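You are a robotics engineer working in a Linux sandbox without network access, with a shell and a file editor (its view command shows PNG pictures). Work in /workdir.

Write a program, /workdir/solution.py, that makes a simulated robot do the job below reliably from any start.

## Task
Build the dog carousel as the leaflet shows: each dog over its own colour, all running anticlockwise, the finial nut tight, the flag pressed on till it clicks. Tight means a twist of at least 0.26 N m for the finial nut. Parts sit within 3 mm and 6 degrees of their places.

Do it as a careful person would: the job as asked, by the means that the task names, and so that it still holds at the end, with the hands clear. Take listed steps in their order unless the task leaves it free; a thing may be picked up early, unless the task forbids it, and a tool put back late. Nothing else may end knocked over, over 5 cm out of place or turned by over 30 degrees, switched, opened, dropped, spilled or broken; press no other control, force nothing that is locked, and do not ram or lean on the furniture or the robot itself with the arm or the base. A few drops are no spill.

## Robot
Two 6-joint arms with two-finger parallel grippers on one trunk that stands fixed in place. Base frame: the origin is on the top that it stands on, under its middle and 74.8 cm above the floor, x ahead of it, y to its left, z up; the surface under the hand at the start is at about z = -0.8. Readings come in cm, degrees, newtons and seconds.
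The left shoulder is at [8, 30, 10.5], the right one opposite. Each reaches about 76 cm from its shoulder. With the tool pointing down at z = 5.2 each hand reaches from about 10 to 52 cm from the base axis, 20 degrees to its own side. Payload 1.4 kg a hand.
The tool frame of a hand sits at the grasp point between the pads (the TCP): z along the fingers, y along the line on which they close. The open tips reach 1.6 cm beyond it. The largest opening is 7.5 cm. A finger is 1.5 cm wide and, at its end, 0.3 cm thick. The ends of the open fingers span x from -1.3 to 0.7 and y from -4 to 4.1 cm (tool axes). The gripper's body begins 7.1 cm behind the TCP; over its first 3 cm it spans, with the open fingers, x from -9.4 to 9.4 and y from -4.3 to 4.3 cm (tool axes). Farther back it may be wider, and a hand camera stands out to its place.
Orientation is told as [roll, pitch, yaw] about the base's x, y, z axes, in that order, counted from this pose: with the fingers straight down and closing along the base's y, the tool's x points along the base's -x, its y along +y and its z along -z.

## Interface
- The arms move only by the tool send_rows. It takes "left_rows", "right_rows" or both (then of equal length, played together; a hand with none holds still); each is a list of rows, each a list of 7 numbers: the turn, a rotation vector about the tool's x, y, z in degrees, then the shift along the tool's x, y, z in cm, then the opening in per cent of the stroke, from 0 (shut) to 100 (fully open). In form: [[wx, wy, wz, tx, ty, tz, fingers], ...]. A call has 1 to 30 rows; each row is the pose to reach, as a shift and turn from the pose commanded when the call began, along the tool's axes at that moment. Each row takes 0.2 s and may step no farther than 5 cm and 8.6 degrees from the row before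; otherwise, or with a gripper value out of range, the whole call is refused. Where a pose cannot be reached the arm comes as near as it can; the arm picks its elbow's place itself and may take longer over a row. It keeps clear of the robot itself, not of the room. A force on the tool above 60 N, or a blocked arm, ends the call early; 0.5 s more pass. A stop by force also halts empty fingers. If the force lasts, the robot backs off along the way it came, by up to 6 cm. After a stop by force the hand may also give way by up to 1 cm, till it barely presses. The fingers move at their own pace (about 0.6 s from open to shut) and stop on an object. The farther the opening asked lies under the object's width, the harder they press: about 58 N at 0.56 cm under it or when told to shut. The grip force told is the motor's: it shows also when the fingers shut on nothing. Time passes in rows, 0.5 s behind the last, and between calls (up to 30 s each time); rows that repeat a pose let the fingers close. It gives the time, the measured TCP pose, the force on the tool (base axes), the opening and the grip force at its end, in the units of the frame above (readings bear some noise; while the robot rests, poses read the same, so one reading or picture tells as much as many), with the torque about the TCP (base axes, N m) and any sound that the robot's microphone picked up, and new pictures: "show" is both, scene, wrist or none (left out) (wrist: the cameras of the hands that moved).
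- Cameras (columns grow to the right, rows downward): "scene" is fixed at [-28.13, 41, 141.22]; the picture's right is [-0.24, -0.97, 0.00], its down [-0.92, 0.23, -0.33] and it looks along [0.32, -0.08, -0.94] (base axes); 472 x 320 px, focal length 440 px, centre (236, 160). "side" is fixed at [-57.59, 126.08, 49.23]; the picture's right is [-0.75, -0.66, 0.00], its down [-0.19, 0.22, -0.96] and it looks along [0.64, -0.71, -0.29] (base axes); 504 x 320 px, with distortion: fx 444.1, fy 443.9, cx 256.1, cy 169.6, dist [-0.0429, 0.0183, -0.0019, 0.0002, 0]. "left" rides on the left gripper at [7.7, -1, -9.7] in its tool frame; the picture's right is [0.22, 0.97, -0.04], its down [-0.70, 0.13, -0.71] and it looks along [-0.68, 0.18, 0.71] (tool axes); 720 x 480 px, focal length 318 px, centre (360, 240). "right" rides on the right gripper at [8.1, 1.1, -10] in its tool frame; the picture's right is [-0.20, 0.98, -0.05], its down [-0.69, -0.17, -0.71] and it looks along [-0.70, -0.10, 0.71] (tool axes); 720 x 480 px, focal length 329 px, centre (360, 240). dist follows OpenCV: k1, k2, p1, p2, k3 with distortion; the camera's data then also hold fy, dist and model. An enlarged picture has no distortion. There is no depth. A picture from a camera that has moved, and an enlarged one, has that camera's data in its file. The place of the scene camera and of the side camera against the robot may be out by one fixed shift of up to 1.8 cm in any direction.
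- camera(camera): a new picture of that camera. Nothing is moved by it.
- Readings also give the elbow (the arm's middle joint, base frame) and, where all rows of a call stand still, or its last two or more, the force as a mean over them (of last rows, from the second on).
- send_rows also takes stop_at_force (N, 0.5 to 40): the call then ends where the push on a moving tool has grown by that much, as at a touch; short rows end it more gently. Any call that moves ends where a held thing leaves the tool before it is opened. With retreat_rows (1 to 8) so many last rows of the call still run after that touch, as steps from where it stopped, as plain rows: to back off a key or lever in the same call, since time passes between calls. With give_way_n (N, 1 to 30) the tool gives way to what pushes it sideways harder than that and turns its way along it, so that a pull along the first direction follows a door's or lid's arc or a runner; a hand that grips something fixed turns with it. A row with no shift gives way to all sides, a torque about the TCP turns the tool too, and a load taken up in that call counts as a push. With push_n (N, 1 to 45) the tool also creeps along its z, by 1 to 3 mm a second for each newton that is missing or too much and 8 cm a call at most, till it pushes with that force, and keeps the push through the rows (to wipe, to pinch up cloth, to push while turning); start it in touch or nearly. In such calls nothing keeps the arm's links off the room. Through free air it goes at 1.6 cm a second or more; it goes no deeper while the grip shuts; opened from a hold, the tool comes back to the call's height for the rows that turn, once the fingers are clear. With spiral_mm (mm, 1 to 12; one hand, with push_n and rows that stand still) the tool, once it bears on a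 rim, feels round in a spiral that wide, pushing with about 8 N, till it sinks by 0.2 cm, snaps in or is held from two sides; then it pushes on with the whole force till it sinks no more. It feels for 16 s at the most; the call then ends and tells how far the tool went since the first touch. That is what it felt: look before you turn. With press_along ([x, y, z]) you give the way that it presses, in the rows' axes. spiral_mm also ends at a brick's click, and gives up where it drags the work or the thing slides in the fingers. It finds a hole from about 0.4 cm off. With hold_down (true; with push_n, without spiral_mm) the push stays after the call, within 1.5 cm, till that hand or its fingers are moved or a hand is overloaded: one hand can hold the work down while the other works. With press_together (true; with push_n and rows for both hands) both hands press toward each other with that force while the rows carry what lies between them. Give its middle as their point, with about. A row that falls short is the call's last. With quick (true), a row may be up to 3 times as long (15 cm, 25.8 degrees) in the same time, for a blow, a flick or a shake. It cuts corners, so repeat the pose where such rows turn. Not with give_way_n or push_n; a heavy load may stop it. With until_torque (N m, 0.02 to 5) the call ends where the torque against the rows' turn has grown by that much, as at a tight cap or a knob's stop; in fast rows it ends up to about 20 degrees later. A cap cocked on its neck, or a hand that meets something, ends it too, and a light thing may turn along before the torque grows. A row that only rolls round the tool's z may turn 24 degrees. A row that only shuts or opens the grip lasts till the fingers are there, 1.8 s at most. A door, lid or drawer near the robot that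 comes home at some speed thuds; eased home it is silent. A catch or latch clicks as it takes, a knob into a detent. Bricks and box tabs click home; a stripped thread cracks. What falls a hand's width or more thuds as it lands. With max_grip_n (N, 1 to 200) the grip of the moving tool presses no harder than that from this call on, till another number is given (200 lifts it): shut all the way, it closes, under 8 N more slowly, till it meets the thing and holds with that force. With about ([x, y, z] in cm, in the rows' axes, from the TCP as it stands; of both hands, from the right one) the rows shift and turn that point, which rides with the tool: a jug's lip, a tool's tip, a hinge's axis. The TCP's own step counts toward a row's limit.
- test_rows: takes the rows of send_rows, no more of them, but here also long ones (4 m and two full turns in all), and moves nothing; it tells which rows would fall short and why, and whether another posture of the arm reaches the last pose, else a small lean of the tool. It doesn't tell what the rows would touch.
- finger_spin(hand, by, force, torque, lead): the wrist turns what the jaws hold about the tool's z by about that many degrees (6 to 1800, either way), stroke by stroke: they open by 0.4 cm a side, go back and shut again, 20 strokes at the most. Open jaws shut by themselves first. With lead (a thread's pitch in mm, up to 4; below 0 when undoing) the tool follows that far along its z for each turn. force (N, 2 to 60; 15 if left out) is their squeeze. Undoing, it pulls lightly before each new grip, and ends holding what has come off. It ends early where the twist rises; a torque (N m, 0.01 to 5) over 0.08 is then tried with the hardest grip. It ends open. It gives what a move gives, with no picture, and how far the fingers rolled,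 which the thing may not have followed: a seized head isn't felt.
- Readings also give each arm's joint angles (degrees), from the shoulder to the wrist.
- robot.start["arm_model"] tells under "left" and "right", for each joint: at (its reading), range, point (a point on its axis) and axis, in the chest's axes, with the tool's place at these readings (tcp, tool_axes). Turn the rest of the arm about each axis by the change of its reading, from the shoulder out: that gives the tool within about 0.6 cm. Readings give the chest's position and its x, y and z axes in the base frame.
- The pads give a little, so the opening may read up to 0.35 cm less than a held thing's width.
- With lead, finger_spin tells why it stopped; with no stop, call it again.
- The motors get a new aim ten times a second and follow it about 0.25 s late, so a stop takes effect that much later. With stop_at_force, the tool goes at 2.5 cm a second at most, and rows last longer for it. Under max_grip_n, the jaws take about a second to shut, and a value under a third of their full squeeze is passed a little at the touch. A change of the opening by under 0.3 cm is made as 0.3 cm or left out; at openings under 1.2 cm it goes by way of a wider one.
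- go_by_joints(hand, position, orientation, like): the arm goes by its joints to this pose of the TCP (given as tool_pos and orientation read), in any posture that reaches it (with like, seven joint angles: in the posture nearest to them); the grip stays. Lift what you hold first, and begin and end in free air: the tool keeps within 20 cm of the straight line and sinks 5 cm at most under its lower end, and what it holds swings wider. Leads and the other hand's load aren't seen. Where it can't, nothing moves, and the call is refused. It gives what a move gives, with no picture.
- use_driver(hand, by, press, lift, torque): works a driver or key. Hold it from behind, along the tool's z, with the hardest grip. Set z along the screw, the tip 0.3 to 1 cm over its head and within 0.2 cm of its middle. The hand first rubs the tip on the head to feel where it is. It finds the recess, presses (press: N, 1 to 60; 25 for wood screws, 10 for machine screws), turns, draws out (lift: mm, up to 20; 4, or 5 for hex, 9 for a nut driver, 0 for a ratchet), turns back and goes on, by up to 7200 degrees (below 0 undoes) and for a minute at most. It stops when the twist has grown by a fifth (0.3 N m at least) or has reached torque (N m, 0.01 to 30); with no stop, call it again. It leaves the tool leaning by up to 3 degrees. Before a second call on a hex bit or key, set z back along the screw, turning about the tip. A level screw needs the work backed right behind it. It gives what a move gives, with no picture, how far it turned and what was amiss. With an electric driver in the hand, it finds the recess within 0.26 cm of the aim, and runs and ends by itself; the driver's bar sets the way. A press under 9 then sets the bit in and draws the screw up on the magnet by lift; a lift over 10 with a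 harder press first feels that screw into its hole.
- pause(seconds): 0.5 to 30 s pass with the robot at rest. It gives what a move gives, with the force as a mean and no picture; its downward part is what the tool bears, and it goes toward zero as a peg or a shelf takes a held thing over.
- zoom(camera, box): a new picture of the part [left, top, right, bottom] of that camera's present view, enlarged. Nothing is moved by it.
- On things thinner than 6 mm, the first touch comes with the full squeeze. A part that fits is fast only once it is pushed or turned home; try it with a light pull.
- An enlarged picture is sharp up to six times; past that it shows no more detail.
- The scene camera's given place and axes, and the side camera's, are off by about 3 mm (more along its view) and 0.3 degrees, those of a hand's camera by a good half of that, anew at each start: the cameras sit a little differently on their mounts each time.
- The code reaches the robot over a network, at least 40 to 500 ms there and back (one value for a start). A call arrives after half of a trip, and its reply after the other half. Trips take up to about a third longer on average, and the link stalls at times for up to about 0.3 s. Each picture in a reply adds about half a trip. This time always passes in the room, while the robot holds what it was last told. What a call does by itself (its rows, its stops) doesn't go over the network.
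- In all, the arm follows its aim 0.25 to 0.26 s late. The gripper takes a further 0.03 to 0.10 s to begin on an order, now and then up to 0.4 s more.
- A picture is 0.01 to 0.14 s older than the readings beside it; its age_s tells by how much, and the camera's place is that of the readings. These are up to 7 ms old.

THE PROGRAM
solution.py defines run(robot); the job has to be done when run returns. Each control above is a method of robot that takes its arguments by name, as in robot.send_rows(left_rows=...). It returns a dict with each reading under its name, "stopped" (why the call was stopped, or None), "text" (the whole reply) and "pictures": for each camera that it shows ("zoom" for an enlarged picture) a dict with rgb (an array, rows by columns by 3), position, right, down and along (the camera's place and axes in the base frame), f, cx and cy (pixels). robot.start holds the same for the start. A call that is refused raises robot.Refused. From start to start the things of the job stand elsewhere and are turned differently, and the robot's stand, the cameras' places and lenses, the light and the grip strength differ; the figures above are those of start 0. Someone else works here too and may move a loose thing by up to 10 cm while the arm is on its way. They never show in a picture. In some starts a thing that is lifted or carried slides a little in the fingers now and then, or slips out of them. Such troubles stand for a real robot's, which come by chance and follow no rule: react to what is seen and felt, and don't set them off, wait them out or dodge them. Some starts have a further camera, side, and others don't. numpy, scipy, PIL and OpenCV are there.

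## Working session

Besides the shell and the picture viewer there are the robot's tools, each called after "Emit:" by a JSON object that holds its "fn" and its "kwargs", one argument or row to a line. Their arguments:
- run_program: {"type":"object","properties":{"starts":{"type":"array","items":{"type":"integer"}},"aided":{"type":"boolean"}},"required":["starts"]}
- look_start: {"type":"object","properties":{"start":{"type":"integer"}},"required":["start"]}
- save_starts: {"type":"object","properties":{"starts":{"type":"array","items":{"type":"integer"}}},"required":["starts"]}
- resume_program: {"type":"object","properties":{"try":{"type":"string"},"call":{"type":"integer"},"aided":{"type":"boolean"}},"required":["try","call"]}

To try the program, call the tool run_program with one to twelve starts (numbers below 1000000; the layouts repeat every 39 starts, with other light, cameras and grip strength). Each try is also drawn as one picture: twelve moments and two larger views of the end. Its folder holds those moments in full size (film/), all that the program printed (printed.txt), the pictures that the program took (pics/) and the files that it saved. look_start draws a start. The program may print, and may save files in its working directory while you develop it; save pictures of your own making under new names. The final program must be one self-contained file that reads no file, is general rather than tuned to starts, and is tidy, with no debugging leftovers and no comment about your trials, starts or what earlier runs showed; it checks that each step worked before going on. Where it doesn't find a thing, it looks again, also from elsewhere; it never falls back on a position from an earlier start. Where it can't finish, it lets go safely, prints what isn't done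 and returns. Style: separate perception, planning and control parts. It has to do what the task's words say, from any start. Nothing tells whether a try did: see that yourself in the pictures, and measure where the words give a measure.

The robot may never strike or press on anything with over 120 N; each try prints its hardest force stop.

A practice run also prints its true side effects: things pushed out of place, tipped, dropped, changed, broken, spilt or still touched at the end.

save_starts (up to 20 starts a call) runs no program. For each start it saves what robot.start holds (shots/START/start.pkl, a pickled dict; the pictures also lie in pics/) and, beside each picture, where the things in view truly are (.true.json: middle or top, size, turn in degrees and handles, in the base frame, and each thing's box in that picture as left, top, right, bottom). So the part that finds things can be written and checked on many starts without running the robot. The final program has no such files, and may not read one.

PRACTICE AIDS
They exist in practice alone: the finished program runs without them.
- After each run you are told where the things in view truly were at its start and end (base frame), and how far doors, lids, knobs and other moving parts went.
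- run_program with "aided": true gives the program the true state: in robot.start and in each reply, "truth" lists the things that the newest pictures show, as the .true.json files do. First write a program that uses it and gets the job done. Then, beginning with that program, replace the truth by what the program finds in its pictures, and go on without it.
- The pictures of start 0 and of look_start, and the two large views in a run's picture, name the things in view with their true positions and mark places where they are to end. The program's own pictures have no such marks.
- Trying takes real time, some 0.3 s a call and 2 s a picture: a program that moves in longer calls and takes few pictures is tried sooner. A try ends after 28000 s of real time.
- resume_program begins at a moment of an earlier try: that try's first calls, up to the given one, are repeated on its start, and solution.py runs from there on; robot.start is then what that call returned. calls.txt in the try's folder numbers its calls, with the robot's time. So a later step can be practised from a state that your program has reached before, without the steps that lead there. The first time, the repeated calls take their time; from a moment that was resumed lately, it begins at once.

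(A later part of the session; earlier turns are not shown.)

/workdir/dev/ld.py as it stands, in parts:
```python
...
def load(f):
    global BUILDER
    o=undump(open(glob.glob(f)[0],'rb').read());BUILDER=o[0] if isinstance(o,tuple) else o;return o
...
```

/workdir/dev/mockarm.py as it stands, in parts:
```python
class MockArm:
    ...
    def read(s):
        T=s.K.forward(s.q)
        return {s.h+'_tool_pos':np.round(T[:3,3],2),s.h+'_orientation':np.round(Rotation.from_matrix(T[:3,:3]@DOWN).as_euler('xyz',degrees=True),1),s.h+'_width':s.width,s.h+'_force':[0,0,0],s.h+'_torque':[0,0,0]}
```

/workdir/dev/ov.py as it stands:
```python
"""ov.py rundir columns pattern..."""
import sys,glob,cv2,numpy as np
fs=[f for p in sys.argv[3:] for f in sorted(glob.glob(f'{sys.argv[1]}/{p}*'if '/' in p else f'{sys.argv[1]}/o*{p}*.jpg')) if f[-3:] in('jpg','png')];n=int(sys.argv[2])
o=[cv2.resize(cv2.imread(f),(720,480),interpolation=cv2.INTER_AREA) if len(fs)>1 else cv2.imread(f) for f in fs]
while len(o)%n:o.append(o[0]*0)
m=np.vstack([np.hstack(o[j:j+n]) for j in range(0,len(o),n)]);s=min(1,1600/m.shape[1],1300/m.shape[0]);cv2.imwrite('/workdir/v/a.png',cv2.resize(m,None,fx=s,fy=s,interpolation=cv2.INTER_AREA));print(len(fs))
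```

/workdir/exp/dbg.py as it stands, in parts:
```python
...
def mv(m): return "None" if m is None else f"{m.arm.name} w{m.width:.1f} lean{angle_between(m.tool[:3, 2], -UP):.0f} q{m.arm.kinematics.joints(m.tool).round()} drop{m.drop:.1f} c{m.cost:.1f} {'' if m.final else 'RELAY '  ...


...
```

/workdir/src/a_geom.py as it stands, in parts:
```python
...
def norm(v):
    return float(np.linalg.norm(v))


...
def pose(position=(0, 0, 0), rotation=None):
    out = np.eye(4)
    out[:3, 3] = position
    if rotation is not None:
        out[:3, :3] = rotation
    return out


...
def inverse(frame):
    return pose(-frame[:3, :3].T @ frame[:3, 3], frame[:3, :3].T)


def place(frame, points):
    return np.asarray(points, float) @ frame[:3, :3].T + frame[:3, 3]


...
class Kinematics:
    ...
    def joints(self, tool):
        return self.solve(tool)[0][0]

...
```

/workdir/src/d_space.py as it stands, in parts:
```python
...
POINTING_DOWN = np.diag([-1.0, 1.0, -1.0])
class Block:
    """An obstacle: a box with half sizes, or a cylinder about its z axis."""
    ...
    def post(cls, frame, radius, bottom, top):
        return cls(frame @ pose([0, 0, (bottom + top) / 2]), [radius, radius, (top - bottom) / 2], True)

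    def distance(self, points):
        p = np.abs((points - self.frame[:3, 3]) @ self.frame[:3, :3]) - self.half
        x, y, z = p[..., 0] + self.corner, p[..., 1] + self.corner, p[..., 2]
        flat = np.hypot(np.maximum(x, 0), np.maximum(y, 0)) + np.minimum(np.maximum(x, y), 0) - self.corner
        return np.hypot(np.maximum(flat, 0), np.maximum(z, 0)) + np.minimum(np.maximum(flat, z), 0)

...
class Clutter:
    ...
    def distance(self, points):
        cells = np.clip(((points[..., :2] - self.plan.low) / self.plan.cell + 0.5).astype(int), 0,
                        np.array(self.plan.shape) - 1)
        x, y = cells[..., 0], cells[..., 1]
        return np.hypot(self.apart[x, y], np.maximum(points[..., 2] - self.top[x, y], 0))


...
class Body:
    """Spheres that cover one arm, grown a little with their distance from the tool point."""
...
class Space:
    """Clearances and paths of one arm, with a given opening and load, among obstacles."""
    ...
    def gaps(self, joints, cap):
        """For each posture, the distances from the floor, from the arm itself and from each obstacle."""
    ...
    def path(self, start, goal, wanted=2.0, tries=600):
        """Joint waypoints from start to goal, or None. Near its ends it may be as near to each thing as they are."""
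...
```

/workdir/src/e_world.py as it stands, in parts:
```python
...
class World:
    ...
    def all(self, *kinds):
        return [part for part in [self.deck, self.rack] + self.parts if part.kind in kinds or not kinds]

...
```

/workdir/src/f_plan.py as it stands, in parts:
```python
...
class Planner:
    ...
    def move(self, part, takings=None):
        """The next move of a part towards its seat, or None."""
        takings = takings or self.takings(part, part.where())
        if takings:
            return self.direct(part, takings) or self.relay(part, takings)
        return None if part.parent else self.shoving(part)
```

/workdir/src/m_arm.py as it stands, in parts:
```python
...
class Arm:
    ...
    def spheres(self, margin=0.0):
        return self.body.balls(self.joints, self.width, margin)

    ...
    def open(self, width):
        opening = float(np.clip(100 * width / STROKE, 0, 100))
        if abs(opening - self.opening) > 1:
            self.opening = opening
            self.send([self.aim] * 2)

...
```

```bash
cd /workdir && cat dev/ld.py; cat > /tmp/a1.py <<'E'
exec(open('/workdir/dev/ld.py').read())
import glob,pickle
B=load('runs/032_start13/'+sorted(os.path.basename(f) for f in glob.glob('runs/032_start13/k*_end.pk'))[-1])
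def info(arm,r):
    rot=Rotation.from_euler("xyz", r[arm.name+"_orientation"], degrees=True).as_matrix()
    T=pose(r[arm.name+"_tool_pos"], rot@POINTING_DOWN); q=arm.nominal.joints(T)
    body=Body(arm.nominal,arm.lens[:3,3]); w=r[arm.name+'_width']
    base=pose(arm.nominal.base*[1,1,0])
    blocks=[Block(base,[4.5,11,2.0]),Block.post(base,5.5,0,11)]
    g=Space(body,blocks,-9,w).gaps(q,20.)[0]
    c,rad=body.spheres(q,w)
    k=[int((b.distance(c[0])-rad).argmin()) for b in blocks]
    return q,g[1:],[place(inverse(T),c[0][i]).round(1) for i in k],[(c[0][i]-base[:3,3]).round(1) for i in k]
rows=[]
for d in sorted(glob.glob('runs/03[012]_*')):
    if not os.path.exists(d+'/calls.pkl'): continue
    for n,name,kw,r in pickle.load(open(d+'/calls.pkl','rb')):
        if name!='send_rows': continue
        arm=B.arms['right_rows' in kw]
        p=np.array(r[arm.name+'_tool_pos'])
        if norm(p[:2]-arm.nominal.base[:2])>22 and "robot's body" not in r['text']: continue
        q,g,loc,ab=info(arm,r)
        rows.append((d[5:],n,arm.name[0],"robot's body" in r['text'],q.round(),g,loc,ab))
for r in rows:
    if r[3]: print(*r)
print()
ok=[r for r in rows if not r[3]]
for col in range(3):
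    seen=set()
    for r in sorted(ok,key=lambda r:r[5][col]):
        if r[0] in seen: continue
        seen.add(r[0]); print(col,*r)
        if len(seen)>4: break
E
export OMP_NUM_THREADS=1; python3 /tmp/a1.py 2>&1 | sed -E 's/array//g; s/ +/ /g' | cut -c1-200
```

```text
exec(open('/workdir/dev/lib.py').read().replace("exec(open('/workdir/exp/base.py').read().replace('def run(','def xrun('))","import pickle,time;DOWN=POINTING_DOWN"))
OUT='/tmp/x/';exec(compile(open('/workdir/exp/dbg.py').read(),'/workdir/exp/dbg.py','exec'))
class _R: start=None;Refused=Exception
TAP=Tap(_R);TAP.f=sys.stdout
def load(f):
    global BUILDER
    o=undump(open(glob.glob(f)[0],'rb').read());BUILDER=o[0] if isinstance(o,tuple) else o;return o
import json
def repic(d,n,B):
    """the hand picture of call n, with the arms set as they were"""
    L=pickle.load(open(d+'/calls.pkl','rb'))
    for k,name,kw,r in L:
        if k>=n: break
        for A in B.arms:
            if A.name+'_rows' in kw: A._read(r)
    P=[c[0] for c in L if c[1] in('camera','zoom')];f=sorted(glob.glob(d+'/pics/*.png'),key=lambda f:int(f.split('/')[-1].split('_')[0]))[P.index(n)-len(P)];data=json.load(open(f[:-4]+'.json'));data['rgb']=cv2.imread(f)[...,::-1]
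    class R:
        def camera(s,camera):return {'pictures':{camera:data}}
    B.eyes.robot=R();return B.eyes.hand(B.arms[kw['camera']=='right'])
030_start1 654 r True [122. -15. 63. 41. 91. -9.] [12. 18.3 9.3] [([ 27.4, 4.8, -35.6]), ([ 27.4, 4.8, -35.6])] [([ 1. , -1.6, 24.5]), ([ 1. , -1.6, 24.5])]
030_start2 1379 r True [114. -17. 55. 23. 82. -13.] [ 6.23 18.15 9.15] [([ 20.6, 10.3, -46.4]), ([ 20.6, 10.3, -46.4])] [([ 0.9, -2.2, 24.3]), ([ 0.9, -2.2, 24.3])]
030_start2 1384 l True [134. -8. 70. 72. 107. 21.] [14.98 18.67 9.67] [([ 26. , 11.5, -16.6]), ([ 26. , 11.5, -16.6])] [([ 0.1, 0.1, 24.9]), ([ 0.1, 0.1, 24.9])]
030_start2 1478 r True [113. -18. 55. 23. 81. -13.] [ 6.2 18.14 9.14] [([ 20.6, 10.4, -46.4]), ([ 20.6, 10.4, -46.4])] [([ 0.9, -2.2, 24.3]), ([ 0.9, -2.2, 24.3])]
030_start2 1483 l True [134. -8. 70. 72. 107. 21.] [15.05 18.66 9.66] [([ 26. , 11.5, -16.7]), ([ 26. , 11.5, -16.7])] [([ 0.1, 0.1, 24.9]), ([ 0.1, 0.1, 24.9])]
030_start2 1577 r True [114. -17. 54. 24. 82. -13.] [ 6.23 18.19 9.19] [([ 20.9, 10. , -46.3]), ([ 20.9, 10. , -46.3])] [([ 0.9, -2. , 24.4]), ([ 0.9, -2. , 24.4])]
030_start2 1582 l True [134. -8. 70. 72. 107. 21.] [15.08 18.66 9.66] [([ 26.1, 11.6, -16.8]), ([ 26.1, 11.6, -16.8])] [([ 0.1, 0.1, 24.9]), ([ 0.1, 0.1, 24.9])]
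030_start2 1676 r True [113. -17. 55. 23. 81. -13.] [ 6.22 18.17 9.17] [([ 20.7, 10.6, -46.3]), ([ 20.7, 10.6, -46.3])] [([ 0.9, -2.1, 24.4]), ([ 0.9, -2.1, 24.4])]
030_start2 1681 l True [133. -9. 70. 71. 107. 20.] [15.18 18.66 9.66] [([ 26.1, 11.5, -17. ]), ([ 26.1, 11.5, -17. ])] [([ 0.1, 0.1, 24.9]), ([ 0.1, 0.1, 24.9])]
030_start2 1775 r True [114. -17. 55. 23. 82. -13.] [ 6.22 18.16 9.16] [([ 20.7, 10.1, -46.4]), ([ 20.7, 10.1, -46.4])] [([ 0.9, -2.1, 24.4]), ([ 0.9, -2.1, 24.4])]
030_start2 1780 l True [134. -9. 71. 71. 107. 21.] [15.15 18.66 9.66] [([ 25.9, 11.7, -16.8]), ([ 25.9, 11.7, -16.8])] [([ 0.1, 0.1, 24.9]), ([ 0.1, 0.1, 24.9])]
030_start2 1874 r True [113. -17. 54. 23. 81. -13.] [ 6.2 18.2 9.2] [([ 20.7, 10.4, -46.4]), ([ 20.7, 10.4, -46.4])] [([ 0.9, -2. , 24.4]), ([ 0.9, -2. , 24.4])]
030_start2 1879 l True [134. -8. 70. 72. 107. 21.] [15.1 18.67 9.67] [([ 26. , 11.7, -16.7]), ([ 26. , 11.7, -16.7])] [([ 0.1, 0.1, 24.9]), ([ 0.1, 0.1, 24.9])]
030_start2 1973 r True [114. -17. 55. 24. 82. -14.] [ 6.2 18.17 9.17] [([ 20.8, 10.4, -46.2]), ([ 20.8, 10.4, -46.2])] [([ 0.9, -2.1, 24.4]), ([ 0.9, -2.1, 24.4])]
030_start2 1978 l True [134. -8. 70. 72. 107. 21.] [15.05 18.67 9.67] [([ 26. , 11.6, -16.7]), ([ 26. , 11.6, -16.7])] [([ 0.1, 0.1, 24.9]), ([ 0.1, 0.1, 24.9])]
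030_start2 2072 r True [114. -17. 54. 23. 81. -13.] [ 6.25 18.18 9.18] [([ 20.6, 10.3, -46.5]), ([ 20.6, 10.3, -46.5])] [([ 0.9, -2.1, 24.4]), ([ 0.9, -2.1, 24.4])]
030_start2 2077 l True [134. -8. 70. 72. 107. 21.] [15.09 18.67 9.67] [([ 25.9, 11.7, -16.7]), ([ 25.9, 11.7, -16.7])] [([ 0.1, 0.1, 24.9]), ([ 0.1, 0.1, 24.9])]
030_start2 2171 r True [113. -17. 55. 23. 81. -13.] [ 6.21 18.17 9.17] [([ 20.6, 10.3, -46.5]), ([ 20.6, 10.3, -46.5])] [([ 0.9, -2.1, 24.4]), ([ 0.9, -2.1, 24.4])]
030_start2 2176 l True [133. -8. 69. 72. 107. 21.] [14.96 18.67 9.67] [([ 26.1, 11.5, -16.6]), ([ 26.1, 11.5, -16.6])] [([ 0.1, 0.1, 24.9]), ([ 0.1, 0.1, 24.9])]
030_start2 2270 r True [113. -17. 54. 24. 81. -13.] [ 6.14 18.19 9.19] [([ 21. , 10.4, -46.2]), ([ 21. , 10.4, -46.2])] [([ 0.8, -2. , 24.4]), ([ 0.8, -2. , 24.4])]
030_start2 2275 l True [133. -8. 69. 72. 106. 21.] [15. 18.66 9.66] [([ 26.1, 11.5, -16.6]), ([ 26.1, 11.5, -16.6])] [([ 0.1, 0.1, 24.9]), ([ 0.1, 0.1, 24.9])]
031_start13 998 l True [-30. -27. 149. 67. 114. 105.] [0.79 0.92 1.19] [([-1.6, 2.5, 0.5]), ([-2.7, 4.5, -5.3])] [([5.6, 7.7, 2.3]), ([5.3, 5.5, 8. ])]
031_start13 1010 l True [-30. -28. 149. 67. 114. 105.] [0.72 0.98 1.09] [([-1.6, 2.5, 0.4]), ([-2.7, 4.5, -5.3])] [([5.7, 7.6, 2.2]), ([5.3, 5.3, 8. ])]
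031_start13 1022 l True [-30. -27. 149. 67. 114. 105.] [0.7 1.01 1.14] [([-1.6, 2.5, 0.5]), ([-2.7, 4.5, -5.3])] [([5.7, 7.6, 2.4]), ([5.4, 5.3, 8.1])]
031_start13 1034 l True [-30. -27. 149. 66. 114. 105.] [0.73 0.86 1.1 ] [([-1.6, 2.5, 0.5]), ([-2.7, 4.5, -5.3])] [([5.5, 7.7, 2.2]), ([5.2, 5.4, 8. ])]
031_start13 1046 l True [-31. -28. 149. 67. 114. 104.] [0.73 0.97 1.17] [([-1.6, 2.5, 0.5]), ([-2.7, 4.5, -5.3])] [([5.6, 7.7, 2.4]), ([5.3, 5.5, 8.2])]
031_start13 1058 l True [-30. -28. 149. 67. 114. 104.] [0.62 0.94 1.07] [([-1.6, 2.5, 0.4]), ([-2.7, 4.5, -5.3])] [([5.6, 7.6, 2.4]), ([5.3, 5.3, 8.2])]
031_start13 1070 l True [-30. -27. 149. 66. 114. 105.] [0.83 1.01 1.2 ] [([-1.6, 2.5, 0.5]), ([-2.7, 4.5, -5.3])] [([5.7, 7.7, 2.2]), ([5.4, 5.4, 8. ])]
031_start13 1082 l True [-30. -27. 149. 67. 114. 105.] [0.78 1.06 1.22] [([-1.6, 2.5, 0.5]), ([-2.7, 4.5, -5.3])] [([5.7, 7.7, 2.4]), ([5.4, 5.4, 8.1])]
031_start13 1095 l True [-30. -28. 149. 67. 114. 105.] [0.66 0.95 1.05] [([-1.6, 2.5, 0.4]), ([-2.7, 4.5, -5.3])] [([5.6, 7.5, 2.3]), ([5.3, 5.3, 8. ])]
031_start13 1108 l True [-30. -27. 149. 67. 114. 104.] [0.69 0.93 1.15] [([-1.6, 2.5, 0.5]), ([-2.7, 4.5, -5.3])] [([5.6, 7.7, 2.5]), ([5.3, 5.4, 8.2])]
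031_start13 1120 l True [-30. -27. 149. 66. 113. 105.] [0.77 0.95 1.14] [([-1.6, 2.5, 0.5]), ([-2.7, 4.5, -5.3])] [([5.6, 7.6, 2.2]), ([5.3, 5.4, 8. ])]
031_start13 1136 l True [-31. -27. 149. 66. 114. 104.] [0.81 0.8 1.14] [([-1.6, 2.5, 0.5]), ([-2.7, 4.5, -5.3])] [([5.5, 7.7, 2.2]), ([5.2, 5.5, 7.9])]
032_start13 1576 l True [-30. -27. 149. 67. 114. 105.] [0.72 0.9 1.15] [([-1.6, 2.5, 0.4]), ([-2.7, 4.5, -5.3])] [([5.6, 7.7, 2.4]), ([5.3, 5.4, 8.1])]
032_start13 1586 l True [-39. -26. 147. 68. 107. 110.] [0.47 1.44 1.16] [([-1.6, 2.5, 0.5]), ([-5.5, 4.5, -5.3])] [([6.1, 7.3, 2.5]), ([3.6, 6.7, 9.4])]
032_start13 1595 l True [-67. -33. 147. 67. 65. -99.] [0.93 1.93 1.66] [([ 0.3, -2.5, 0.5]), ([-1.2, -4.5, -5.3])] [([6.4, 8.1, 3. ]), ([4.4, 6.8, 8.8])]
032_start13 1608 l True [-30. -27. 149. 66. 114. 105.] [0.89 1. 1.24] [([-1.6, 2.5, 0.5]), ([-2.7, 4.5, -5.3])] [([5.7, 7.8, 2.2]), ([5.4, 5.5, 7.9])]
032_start13 1619 l True [-66. -33. 148. 66. 65. -98.] [1.15 1.92 1.76] [([ 0.3, -2.5, -0.1]), ([-1.2, -4.5, -5.3])] [([6.4, 8.2, 3.1]), ([4.6, 6.8, 8.4])]
032_start13 1634 l True [-30. -27. 149. 65. 114. 104.] [0.99 0.98 1.28] [([-1.6, 2.5, 0.5]), ([-2.7, 4.5, -5.3])] [([5.7, 7.8, 2. ]), ([5.4, 5.5, 7.8])]
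032_start13 1648 l True [-39. -26. 148. 67. 107. 110.] [0.58 1.46 1.19] [([-2. , 2.5, -0.1]), ([-5.5, 4.5, -5.3])] [([6. , 7.4, 2.8]), ([3.7, 6.7, 9. ])]

0 030_start5 777 l False [ 22. -36. 66. 34. 80. -30.] [-4.05 16.12 7.1 ] [([ 19.8, -18.6, -38.6]), ([ 19.8, -18.6, -38.6])] [([-6.1, 2.4, 22.3]), ([-6.1, 2.4, 22.3])]
0 032_start13 1643 l False [-38. -27. 146. 70. 107. 112.] [0.06 1.8 0.84] [([-1.2, 2.4, 1. ]), ([-5.5, 4.5, -5.3])] [([6.4, 6.8, 2.6]), ([ 3.7, 6.3, 10. ])]
0 031_start13 1117 l False [-25. -28. 142. 77. 113. 110.] [0.17 2.87 1.08] [([-0.7, 2.4, 1.5]), ([-2.7, 4.5, -5.3])] [([6.5, 6.5, 4.3]), ([ 6. , 4.5, 11.3])]
0 032_start0 742 l False [ 1. -35. 143. 71. 85. -65.] [0.3 5.43 1.2 ] [([ 0.4, -1.6, 1.5]), ([ 0.2, -3.6, -5.3])] [([9.4, 1.9, 4.6]), ([ 7.4, 1.5, 11.4])]
0 032_start2 1637 l False [ 6. 13. 134. 64. 95. 12.] [0.41 4.81 2.62] [([0.4, 1.8, 1.5]), ([ 8.4, -1.4, -10.4])] [([ 9.5, 1.4, -0.1]), ([ 8.4, -4.4, 13.4])]
1 031_start13 1135 l False [-30. -27. 149. 66. 114. 104.] [0.81 0.81 1.15] [([-1.6, 2.5, 0.5]), ([-2.7, 4.5, -5.3])] [([5.5, 7.7, 2.2]), ([5.2, 5.5, 7.9])]
1 032_start13 1632 l False [-30. -27. 149. 66. 114. 104.] [0.94 0.97 1.27] [([-1.6, 2.5, 0.5]), ([-2.7, 4.5, -5.3])] [([5.7, 7.8, 2.1]), ([5.4, 5.5, 7.9])]
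1 032_start0 1043 l False [ 74. -28. 155. 29. 55. -53.] [5.93 1. 4.8 ] [([ 8.4, -1.4, -10.4]), ([ 8.4, -1.4, -10.4])] [([ 7. , -10.2, 3.7]), ([ 7. , -10.2, 3.7])]
1 032_start18 1063 l False [ -62. -23. 146. 64. 68. -106.] [2.39 1.53 3.02] [([ 0.2, -2.6, -1. ]), ([-4.1, -4.5, -5.3])] [([6.2, 9.6, 2.9]), ([6.7, 6.7, 8.5])]
1 030_start0 151 l False [ 70. 10. 136. 57. 113. -44.] [6.26 1.88 6.09] [([-4.1, -5.5, -5.3]), ([ 0.2, -5.5, -5.3])] [([ 5.8, -13.1, 3.4]), ([ 7.6, -9.9, 5.6])]
2 030_start5 712 r False [ 78. -22. 141. 48. 82. -31.] [-0.25 5.57 0.43] [([ 0.3, 1.7, -0.5]), ([ 8.9, 2.5, -10.5])] [([ 2.1, 16.5, 4.1]), ([ 5.1, 6.1, 11.6])]
2 032_start13 1643 l False [-38. -27. 146. 70. 107. 112.] [0.06 1.8 0.84] [([-1.2, 2.4, 1. ]), ([-5.5, 4.5, -5.3])] [([6.4, 6.8, 2.6]), ([ 3.7, 6.3, 10. ])]
2 031_start13 1131 l False [-28. -27. 148. 70. 114. 107.] [0.26 1.05 0.9 ] [([-1.2, 2.4, 1. ]), ([-2.7, 4.5, -5.3])] [([5.7, 7.2, 2.4]), ([5.3, 5. , 8.8])]
2 032_start0 742 l False [ 1. -35. 143. 71. 85. -65.] [0.3 5.43 1.2 ] [([ 0.4, -1.6, 1.5]), ([ 0.2, -3.6, -5.3])] [([9.4, 1.9, 4.6]), ([ 7.4, 1.5, 11.4])]
2 032_start15 666 r False [ 37. -18. 140. 45. 91. 5.] [0.83 7.57 1.58] [([ 8.9, 2.5, -10.5]), ([ 8.9, 2.5, -10.5])] [([ 4.4, 8. , 11.6]), ([ 4.4, 8. , 11.6])]
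```

```bash
cd /workdir && ls runs/032_start13/o157* runs/032_start13/o159* runs/032_start13/k15*; python3 dev/ov.py runs/032_start13 2 'o157*' 'o159*' 'o00*layout*'
```

```text
runs/032_start13/k1567_nut.pk
runs/032_start13/k1567_roof.pk
runs/032_start13/k1579_nut.pk
runs/032_start13/k1589_nut.pk
runs/032_start13/k1598_nut.pk
runs/032_start13/o1571_ref_nut_0.jpg
runs/032_start13/o1575_ref_nut_0.jpg
runs/032_start13/o1593_ref_nut_0.jpgTraceback (most recent call last):
  File "/workdir/dev/ov.py", line 6, in <module>
    m=np.vstack([np.hstack(o[j:j+n]) for j in range(0,len(o),n)]);s=min(1,1600/m.shape[1],1300/m.shape[0]);cv2.imwrite('/workdir/v/a.png',cv2.resize(m,None,fx=s,fy=s,interpolation=cv2.INTER_AREA));print(len(fs))
    return _nx.concatenate(arrs, 0, dtype=dtype, casting=casting)
           ~~~~~~~~~~~~~~~^^^^^^^^^^^^^^^^^^^^^^^^^^^^^^^^^^^^^^^
ValueError: need at least one array to concatenate
```

View /workdir/v/a.png

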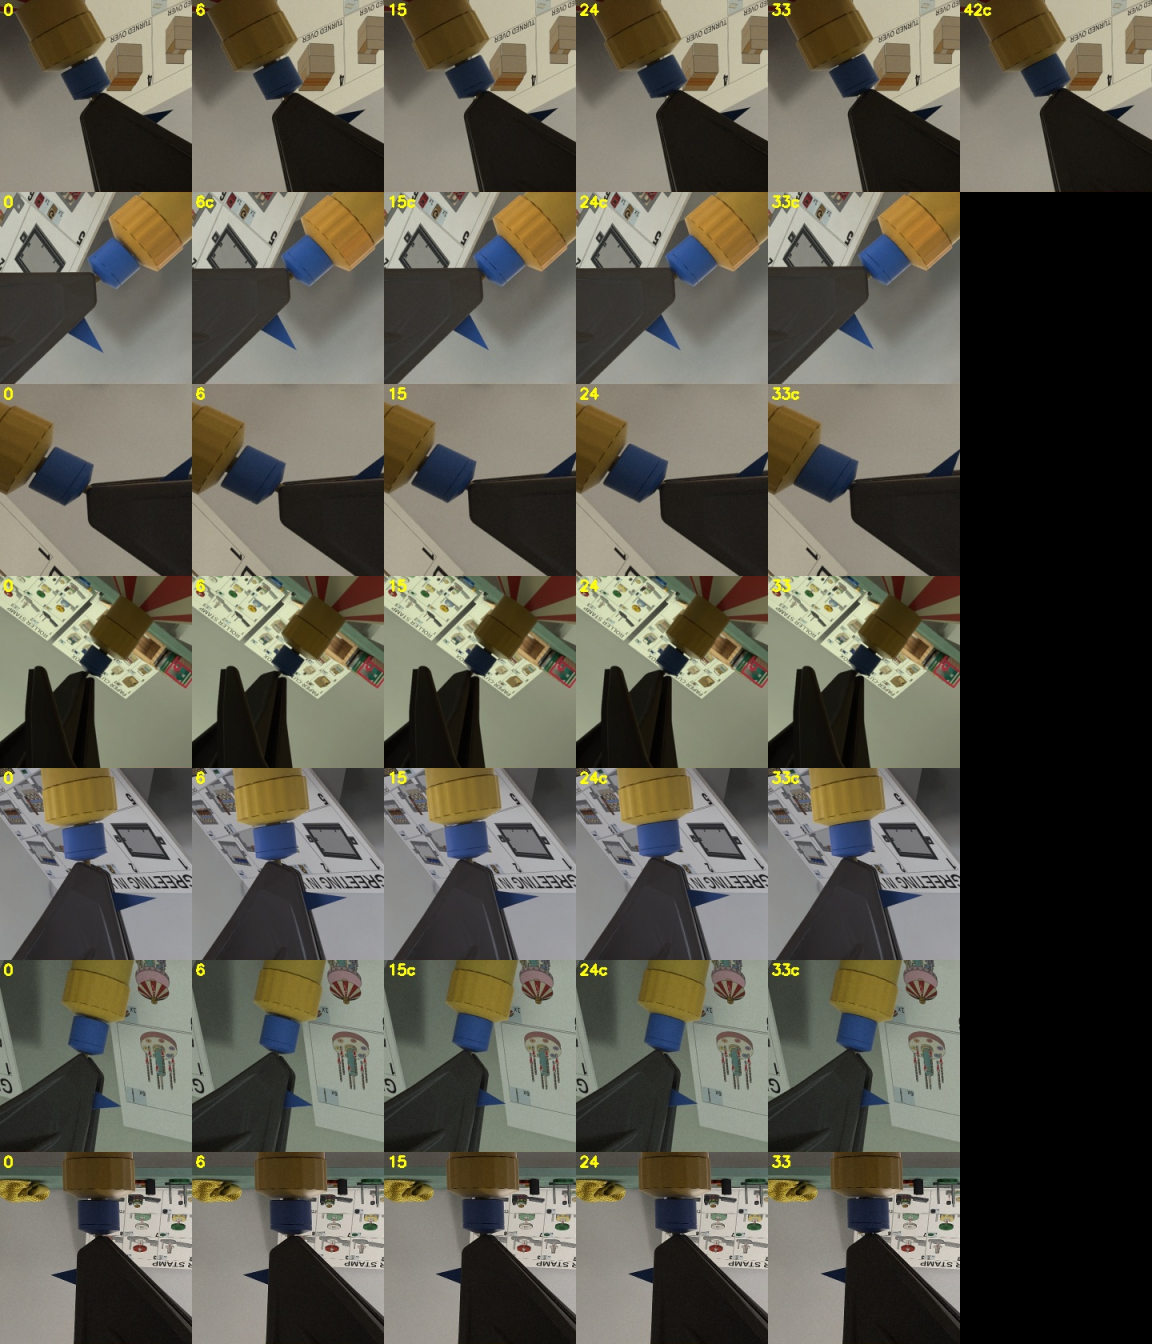

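```bash
cd /workdir && cat dev/ov.py | head -4; python3 dev/ov.py runs/032_start13 2 '1571' '1593' 'layout'
```

```text
"""ov.py rundir columns pattern..."""
import sys,glob,cv2,numpy as np
fs=[f for p in sys.argv[3:] for f in sorted(glob.glob(f'{sys.argv[1]}/{p}*'if '/' in p else f'{sys.argv[1]}/o*{p}*.jpg')) if f[-3:] in('jpg','png')];n=int(sys.argv[2])
o=[cv2.resize(cv2.imread(f),(720,480),interpolation=cv2.INTER_AREA) if len(fs)>1 else cv2.imread(f) for f in fs]
3
```

View /workdir/v/a.png

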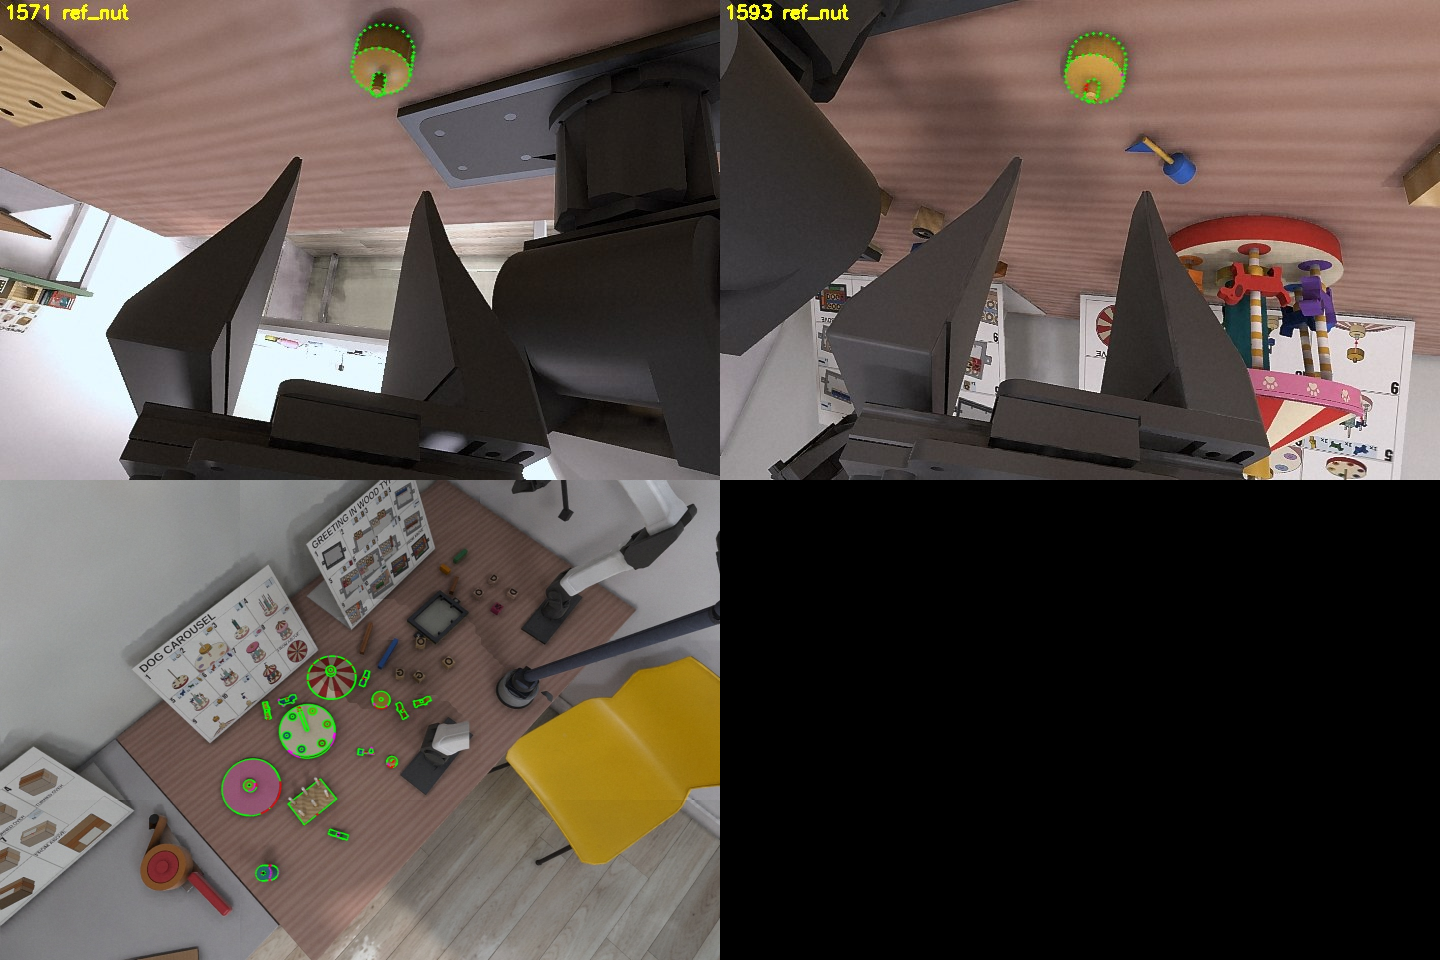

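```bash
cd /workdir && ls dev shots | tr '\n' ' '; cat > /tmp/a2.py <<'E'
exec(open('/workdir/dev/ld.py').read())
B=load('runs/032_start13/k1579_nut.pk');P=B.planner;W=B.world;nut=W.all('nut')[0]
print(W.table,[a.kinematics.base for a in B.arms],[a.nominal.base for a in B.arms],B.arms[0].kinematics.offsets)
old=Planner.stands
for dp,dz,dr in((0,0,0),(.6,0,0),(1.2,0,0),(1.2,1,1),(1.7,1,1.3)):
    def st(s):
        b=old(s)
        for k in(3,4): b[k]=Block(b[k].frame,[4.5+dp,11+dp/2,2+dz])
        for k in(5,6): b[k]=Block(b[k].frame,[5.5+dr,5.5+dr,5.5],True)
        return b
    Planner.stands=st;t=time.time()
    print(dp,dz,dr,mv(P.move(nut)),round(time.time()-t,1))
E
export OMP_NUM_THREADS=1; python3 /tmp/a2.py
```

```text
dev: ba.py build.py cal1.pkl cal11.pkl cal2.pkl cal3.pkl cal31.pkl cal6.pkl cal9.pkl cat.py close.pkl ed.py jq.py lay.py lay2.py ld.py leaf.py lg lib.py mock.py mock0.py mockarm.py mont.py mvs ov.py over.py play.py sv0.pkl sv1.pkl sv11.pkl sv119.pkl sv25.pkl sv3.pkl sv31.pkl sv4.pkl sv44.pkl sv55.pkl sv6.pkl sv70.pkl sv9.pkl t1.py t2.py t3.py t4.py t5.py t6.py t7.py t8.py t9.py tr.py u1.py u10.py u11.py u12.py u13.py u14.py u2.py u3.py u4.py u5.py u6.py u7.py u8.py u9.py w1.py w2.py yaw.py zs.py  shots: 0 1 10 101 109 11 119 12 13 14 15 16 17 18 19 2 20 21 22 24 25 26 27 28 29 3 30 31 32 33 34 35 36 37 38 39 4 41 44 5 50 55 6 62 7 70 8 80 83 89 9 0.4 [array([ 5.19, 30.23,  0.75]), array([  6.69, -30.03,   0.76])] [array([ 6., 30.,  0.]), array([  6., -30.,   0.])] [ 1.24  0.32 -0.61  0.71  3.25  3.44]
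0 0 0 left w2.8 lean22 q[-41. -26. 150.  64. 107. 108.] drop0.0 c4.6  0.1
0.6 0 0 left w2.8 lean22 q[-41. -26. 150.  64. 107. 108.] drop0.0 c5.4  0.1
1.2 0 0 left w2.8 lean8 q[-35. -14. 145.  55.  91. -37.] drop0.0 c2.0 RELAY [12.48 54.37  0.4 ]y72 0.9
1.2 1 1 left w2.8 lean8 q[-35. -14. 145.  55.  91. -37.] drop0.0 c2.1 RELAY [12.48 54.37  0.4 ]y72 0.9
1.7 1 1.3 left w2.8 lean14 q[-32.  -7. 142.  57.  94. -34.] drop0.0 c2.5 RELAY [12.48 54.37  0.4 ]y72 0.8
```

```bash
cd /workdir && dev/lg runs/032_start17 . 170 | awk '/ADVANCE flag/{f=1} f' | head -44; echo; dev/lg runs/032_start21 'TROUBLE|LOSE|  >|plan |find' 170 | awk '/TROUBLE|LOSE|>|find/{if(p)print p; print; p=""; next} /plan/{p=$0}' | head -30
```

```text
1424 == ADVANCE flag 
1424 plan flag [48.94 23.42 1.18]y-130t90.0 left w1.5 lean28 q[4. 18. 109. 25. 73. -35.] drop0.0 c1.9 
1428 _refit flag .87 n84 g1 p1 d[-. -. -.54 -.05 .11 .] hand[.01 -.03 .43]
1431 _refit flag .81 n99 g1 p1 d[. . -.41 -.08 -.18 .] hand[.02 .04 .36]
1437 shut 1.4 59.8
1442 watcher (array([23., 6., 88., 42., 59., -21.]), array([.9 , -31.72, 3.04]))
1444 measure flag .62 n130 g1 p2 d[.08 -.18 4.11 -.18 -.07 .21] deck 0/2[-.06 . .04] pole 18/130 hand[-.08 .24 .12]
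1444 find_in_hand flag .70 n127 g1 p2 d[.1 .44 3.69 -.37 -.14 .31] hand[.03 -.04 -.24]
1444 measure flag .62 n128 g1 p2 d[.22 -.91 .04 .08 .02 -.04] deck 0/0[-.47 -.1 .15] pole 37/114 hand[-.05 .36 .14]
1445 !! TROUBLE the flag is not seen over its place
1447 == ADVANCE flag held
1450 _refit deck .64 n1033 g1 p1 d[. . .38 .17 .09 .] hand[-.04 -.02 -.07]
1450 inspect nut .76 n68 g1 p1 d[.02 .01 -. . -.01 .02] seat[136.06 .06]
1450 plan flag [21.57 7.24 21.28]y-113t110.9 None
1450 !! TROUBLE the hands have no way to handle the flag
1452 == ADVANCE flag held
1452 plan flag [21.55 7.22 21.27]y-113t110.8 None
1452 !! TROUBLE the hands have no way to handle the flag
1454 == ADVANCE flag held
1454 plan flag [21.52 7.19 21.24]y-113t110.6 None
1454 !! TROUBLE the hands have no way to handle the flag
1456 == ADVANCE flag held
1456 plan flag [21.55 7.2 21.24]y-113t110.6 None
1456 !! TROUBLE the hands have no way to handle the flag
1458 == ADVANCE flag held
1458 plan flag [21.54 7.24 21.24]y-113t110.7 None
1458 !! TROUBLE the hands have no way to handle the flag
1460 == ADVANCE flag held
1460 plan flag [21.52 7.22 21.24]y-113t110.7 None
1460 !! TROUBLE the hands have no way to handle the flag
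1462 == ADVANCE flag held
1462 plan flag [21.55 7.25 21.24]y-113t110.7 None
1462 !! TROUBLE the hands have no way to handle the flag
1464 == ADVANCE flag held
1464 plan flag [21.55 7.25 21.24]y-113t110.7 None
1464 !! TROUBLE the hands have no way to handle the flag
1466 == ADVANCE flag held
1466 plan flag [21.57 7.25 21.24]y-113t110.8 None
1466 !! TROUBLE the hands have no way to handle the flag
1468 == ADVANCE flag held
1468 plan flag [21.69 7.32 21.25]y-113t110.8 None
1468 !! TROUBLE the hands have no way to handle the flag
1470 == ADVANCE flag held
1470 plan flag [21.67 7.34 21.25]y-113t110.9 None

16 find rack [27.36 70.55 .4]y85 foot None column [18.03 67.58 .4]y0 blue [17.89 23.66 .4]y-54 green [29.33 60.43 .4]y163 yellow [46.51 49.1 .4]y-27 orange [27.03 21.25 .
76 find foot None
79 find foot None
82 find foot [13.65 57.02 .4]y0
88 plan foot [13.79 57.42 .4]y0 left w5.0 lean28 q[-82. -5. 135. 29. 68. -45.] drop10.8 c1.7 
139 > send_rows heard: thud
706 plan yellow [46.52 49.08 .4]y-27 left w0.0 lean8 q[-15. 42. 73. 69. 95. -101.] drop0.0 c-1.6 PUSH [. 5. .]
721 !! LOSE yellow shove sure
735 find yellow [47.63 52.53 .4]y-51
1156 plan nut [24.56 34.98 .4]y0 left w2.8 lean28 q[-28. -10. 139. 56. 62. -101.] drop0.0 c1.9 
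1163 !! LOSE nut locate sure
1163 !! TROUBLE the nut is not where it was
1177 find nut [18.86 27.71 .4]y0
1230 plan nut [34.94 50.15 19.2]y-90 left w2.8 lean28 q[-29. 6. 80. 71. 109. 45.] drop0.0 c0.9 
1475 > send_rows stopped in row 10 (left hand): the torque grew by the amount asked; the commanded pose is now the measured one
1515 plan flag [44.33 61.68 1.23]y137t90.0 left w0.0 lean35 q[-48. 44. 71. 39. 64. -39.] drop0.0 c17.2 PUSH [-. -5. .]
1535 !! LOSE flag shove sure
1548 find flag [45.47 59.38 1.23]y166t90.0
1587 plan flag [42.64 37.09 .78]y144t90.0 None
1587 !! TROUBLE the hands have no way to handle the flag
1595 plan flag [42.31 37.13 .78]y144t90.0 None
1595 !! TROUBLE the hands have no way to handle the flag
1603 plan flag [42.21 37.09 .78]y144t90.0 None
1603 !! TROUBLE the hands have no way to handle the flag
1611 plan flag [42.44 37.09 .78]y144t90.0 None
1611 !! TROUBLE the hands have no way to handle the flag
1619 plan flag [42.29 37.12 .78]y144t90.0 None
1619 !! TROUBLE the hands have no way to handle the flag
1627 plan flag [42.18 37.11 .78]y144t90.0 None
1627 !! TROUBLE the hands have no way to handle the flag
```

```bash
cd /workdir && python3 dev/ov.py runs/032_start17 2 '1444'; cp v/a.png v/b.png; dev/lg runs/032_start21 . 170 | awk '$1>=1515 && $1<=1596' | grep -v watcher; python3 - <<'E'
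import pickle
L=pickle.load(open('/workdir/runs/032_start21/calls.pkl','rb'))
last={}
for n,name,kw,r in L:
    for t in r.get('truth') or []:
        if 'leaflet' in str(t.get('name')):
            v=str({k:t[k] for k in t if k in('middle','top','turn','size')})
            if last.get(t['name'])!=v: print(n,t['name'],v[:150]);last[t['name']]=v
E
grep -n -i "leaflet" runs/032_start21/*.txt | head
```

```text
4
1515 _refit deck .68 n1535 g1 p2 d[. . .03 .01 .03 .] hand[.09 -.09 .11]
1515 inspect nut .85 n131 g1 p2 d[-.23 -.11 -. -.01 .02 -.01] seat[105.22 .06]
1515 == ADVANCE flag 
1515 plan flag [44.33 61.68 1.23]y137t90.0 left w0.0 lean35 q[-48. 44. 71. 39. 64. -39.] drop0.0 c17.2 PUSH [-. -5. .]
1518 _refit flag .92 n62 g1 p1 d[. -. -1.29 -.27 .14 .] hand[.06 -.03 -.33]
1523 _refit flag .92 n102 g1 p1 d[-. -. .55 .11 .02 .] hand[-.03 -.01 -.13]
1535 !! LOSE flag shove sure
1536 == ADVANCE flag 
1548 find flag [45.47 59.38 1.23]y166t90.0
1555 _refit flag .54 n366 g1 p2 d[. . -1.28 -. -.17 .] hand[.08 .02 -.11]
1555 _refit flag .54 n364 g5 p2 d[. . -.01 .01 -.05 .] hand[.09 -.02 -.11]
1555 == ADVANCE flag 
1555 plan flag [45.48 59.16 1.23]y165t90.0 left w1.6 lean30 q[-30. 48. 62. 56. 117. 42.] drop0.0 c3.1 RELAY [42.95 36.86 1.23]y146t90.0
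1559 _refit flag .50 n70 g1 p1 d[-. . 1.06 -.05 .11 .] hand[.02 -.03 .09]
1564 _refit flag .62 n63 g1 p1 d[. -. -.18 -.13 .19 .] hand[.03 -.05 .01]
1569 shut 1.48 58.9
1578 lower 4 calls, short .05 F[1.3 .6 1.9]
1580 == ADVANCE flag 
1587 _refit flag .69 n454 g1 p2 d[. -. -1.95 -.38 .14 .] hand[-.01 -.08 .19]
1587 _refit flag .80 n446 g5 p2 d[7.02 9.73 .08 .06 .09 -.45] hand[.08 . -.2]
1587 plan flag [42.64 37.09 .78]y144t90.0 None
1587 !! TROUBLE the hands have no way to handle the flag
1589 == ADVANCE flag 
1595 _refit flag .74 n392 g1 p2 d[. . -.04 -.26 .03 .] hand[.14 .14 -.14]
1595 _refit flag .75 n392 g5 p2 d[. -. .02 -.07 .01 .] hand[.09 .14 -.14]
1595 plan flag [42.31 37.13 .78]y144t90.0 None
1595 !! TROUBLE the hands have no way to handle the flag
```

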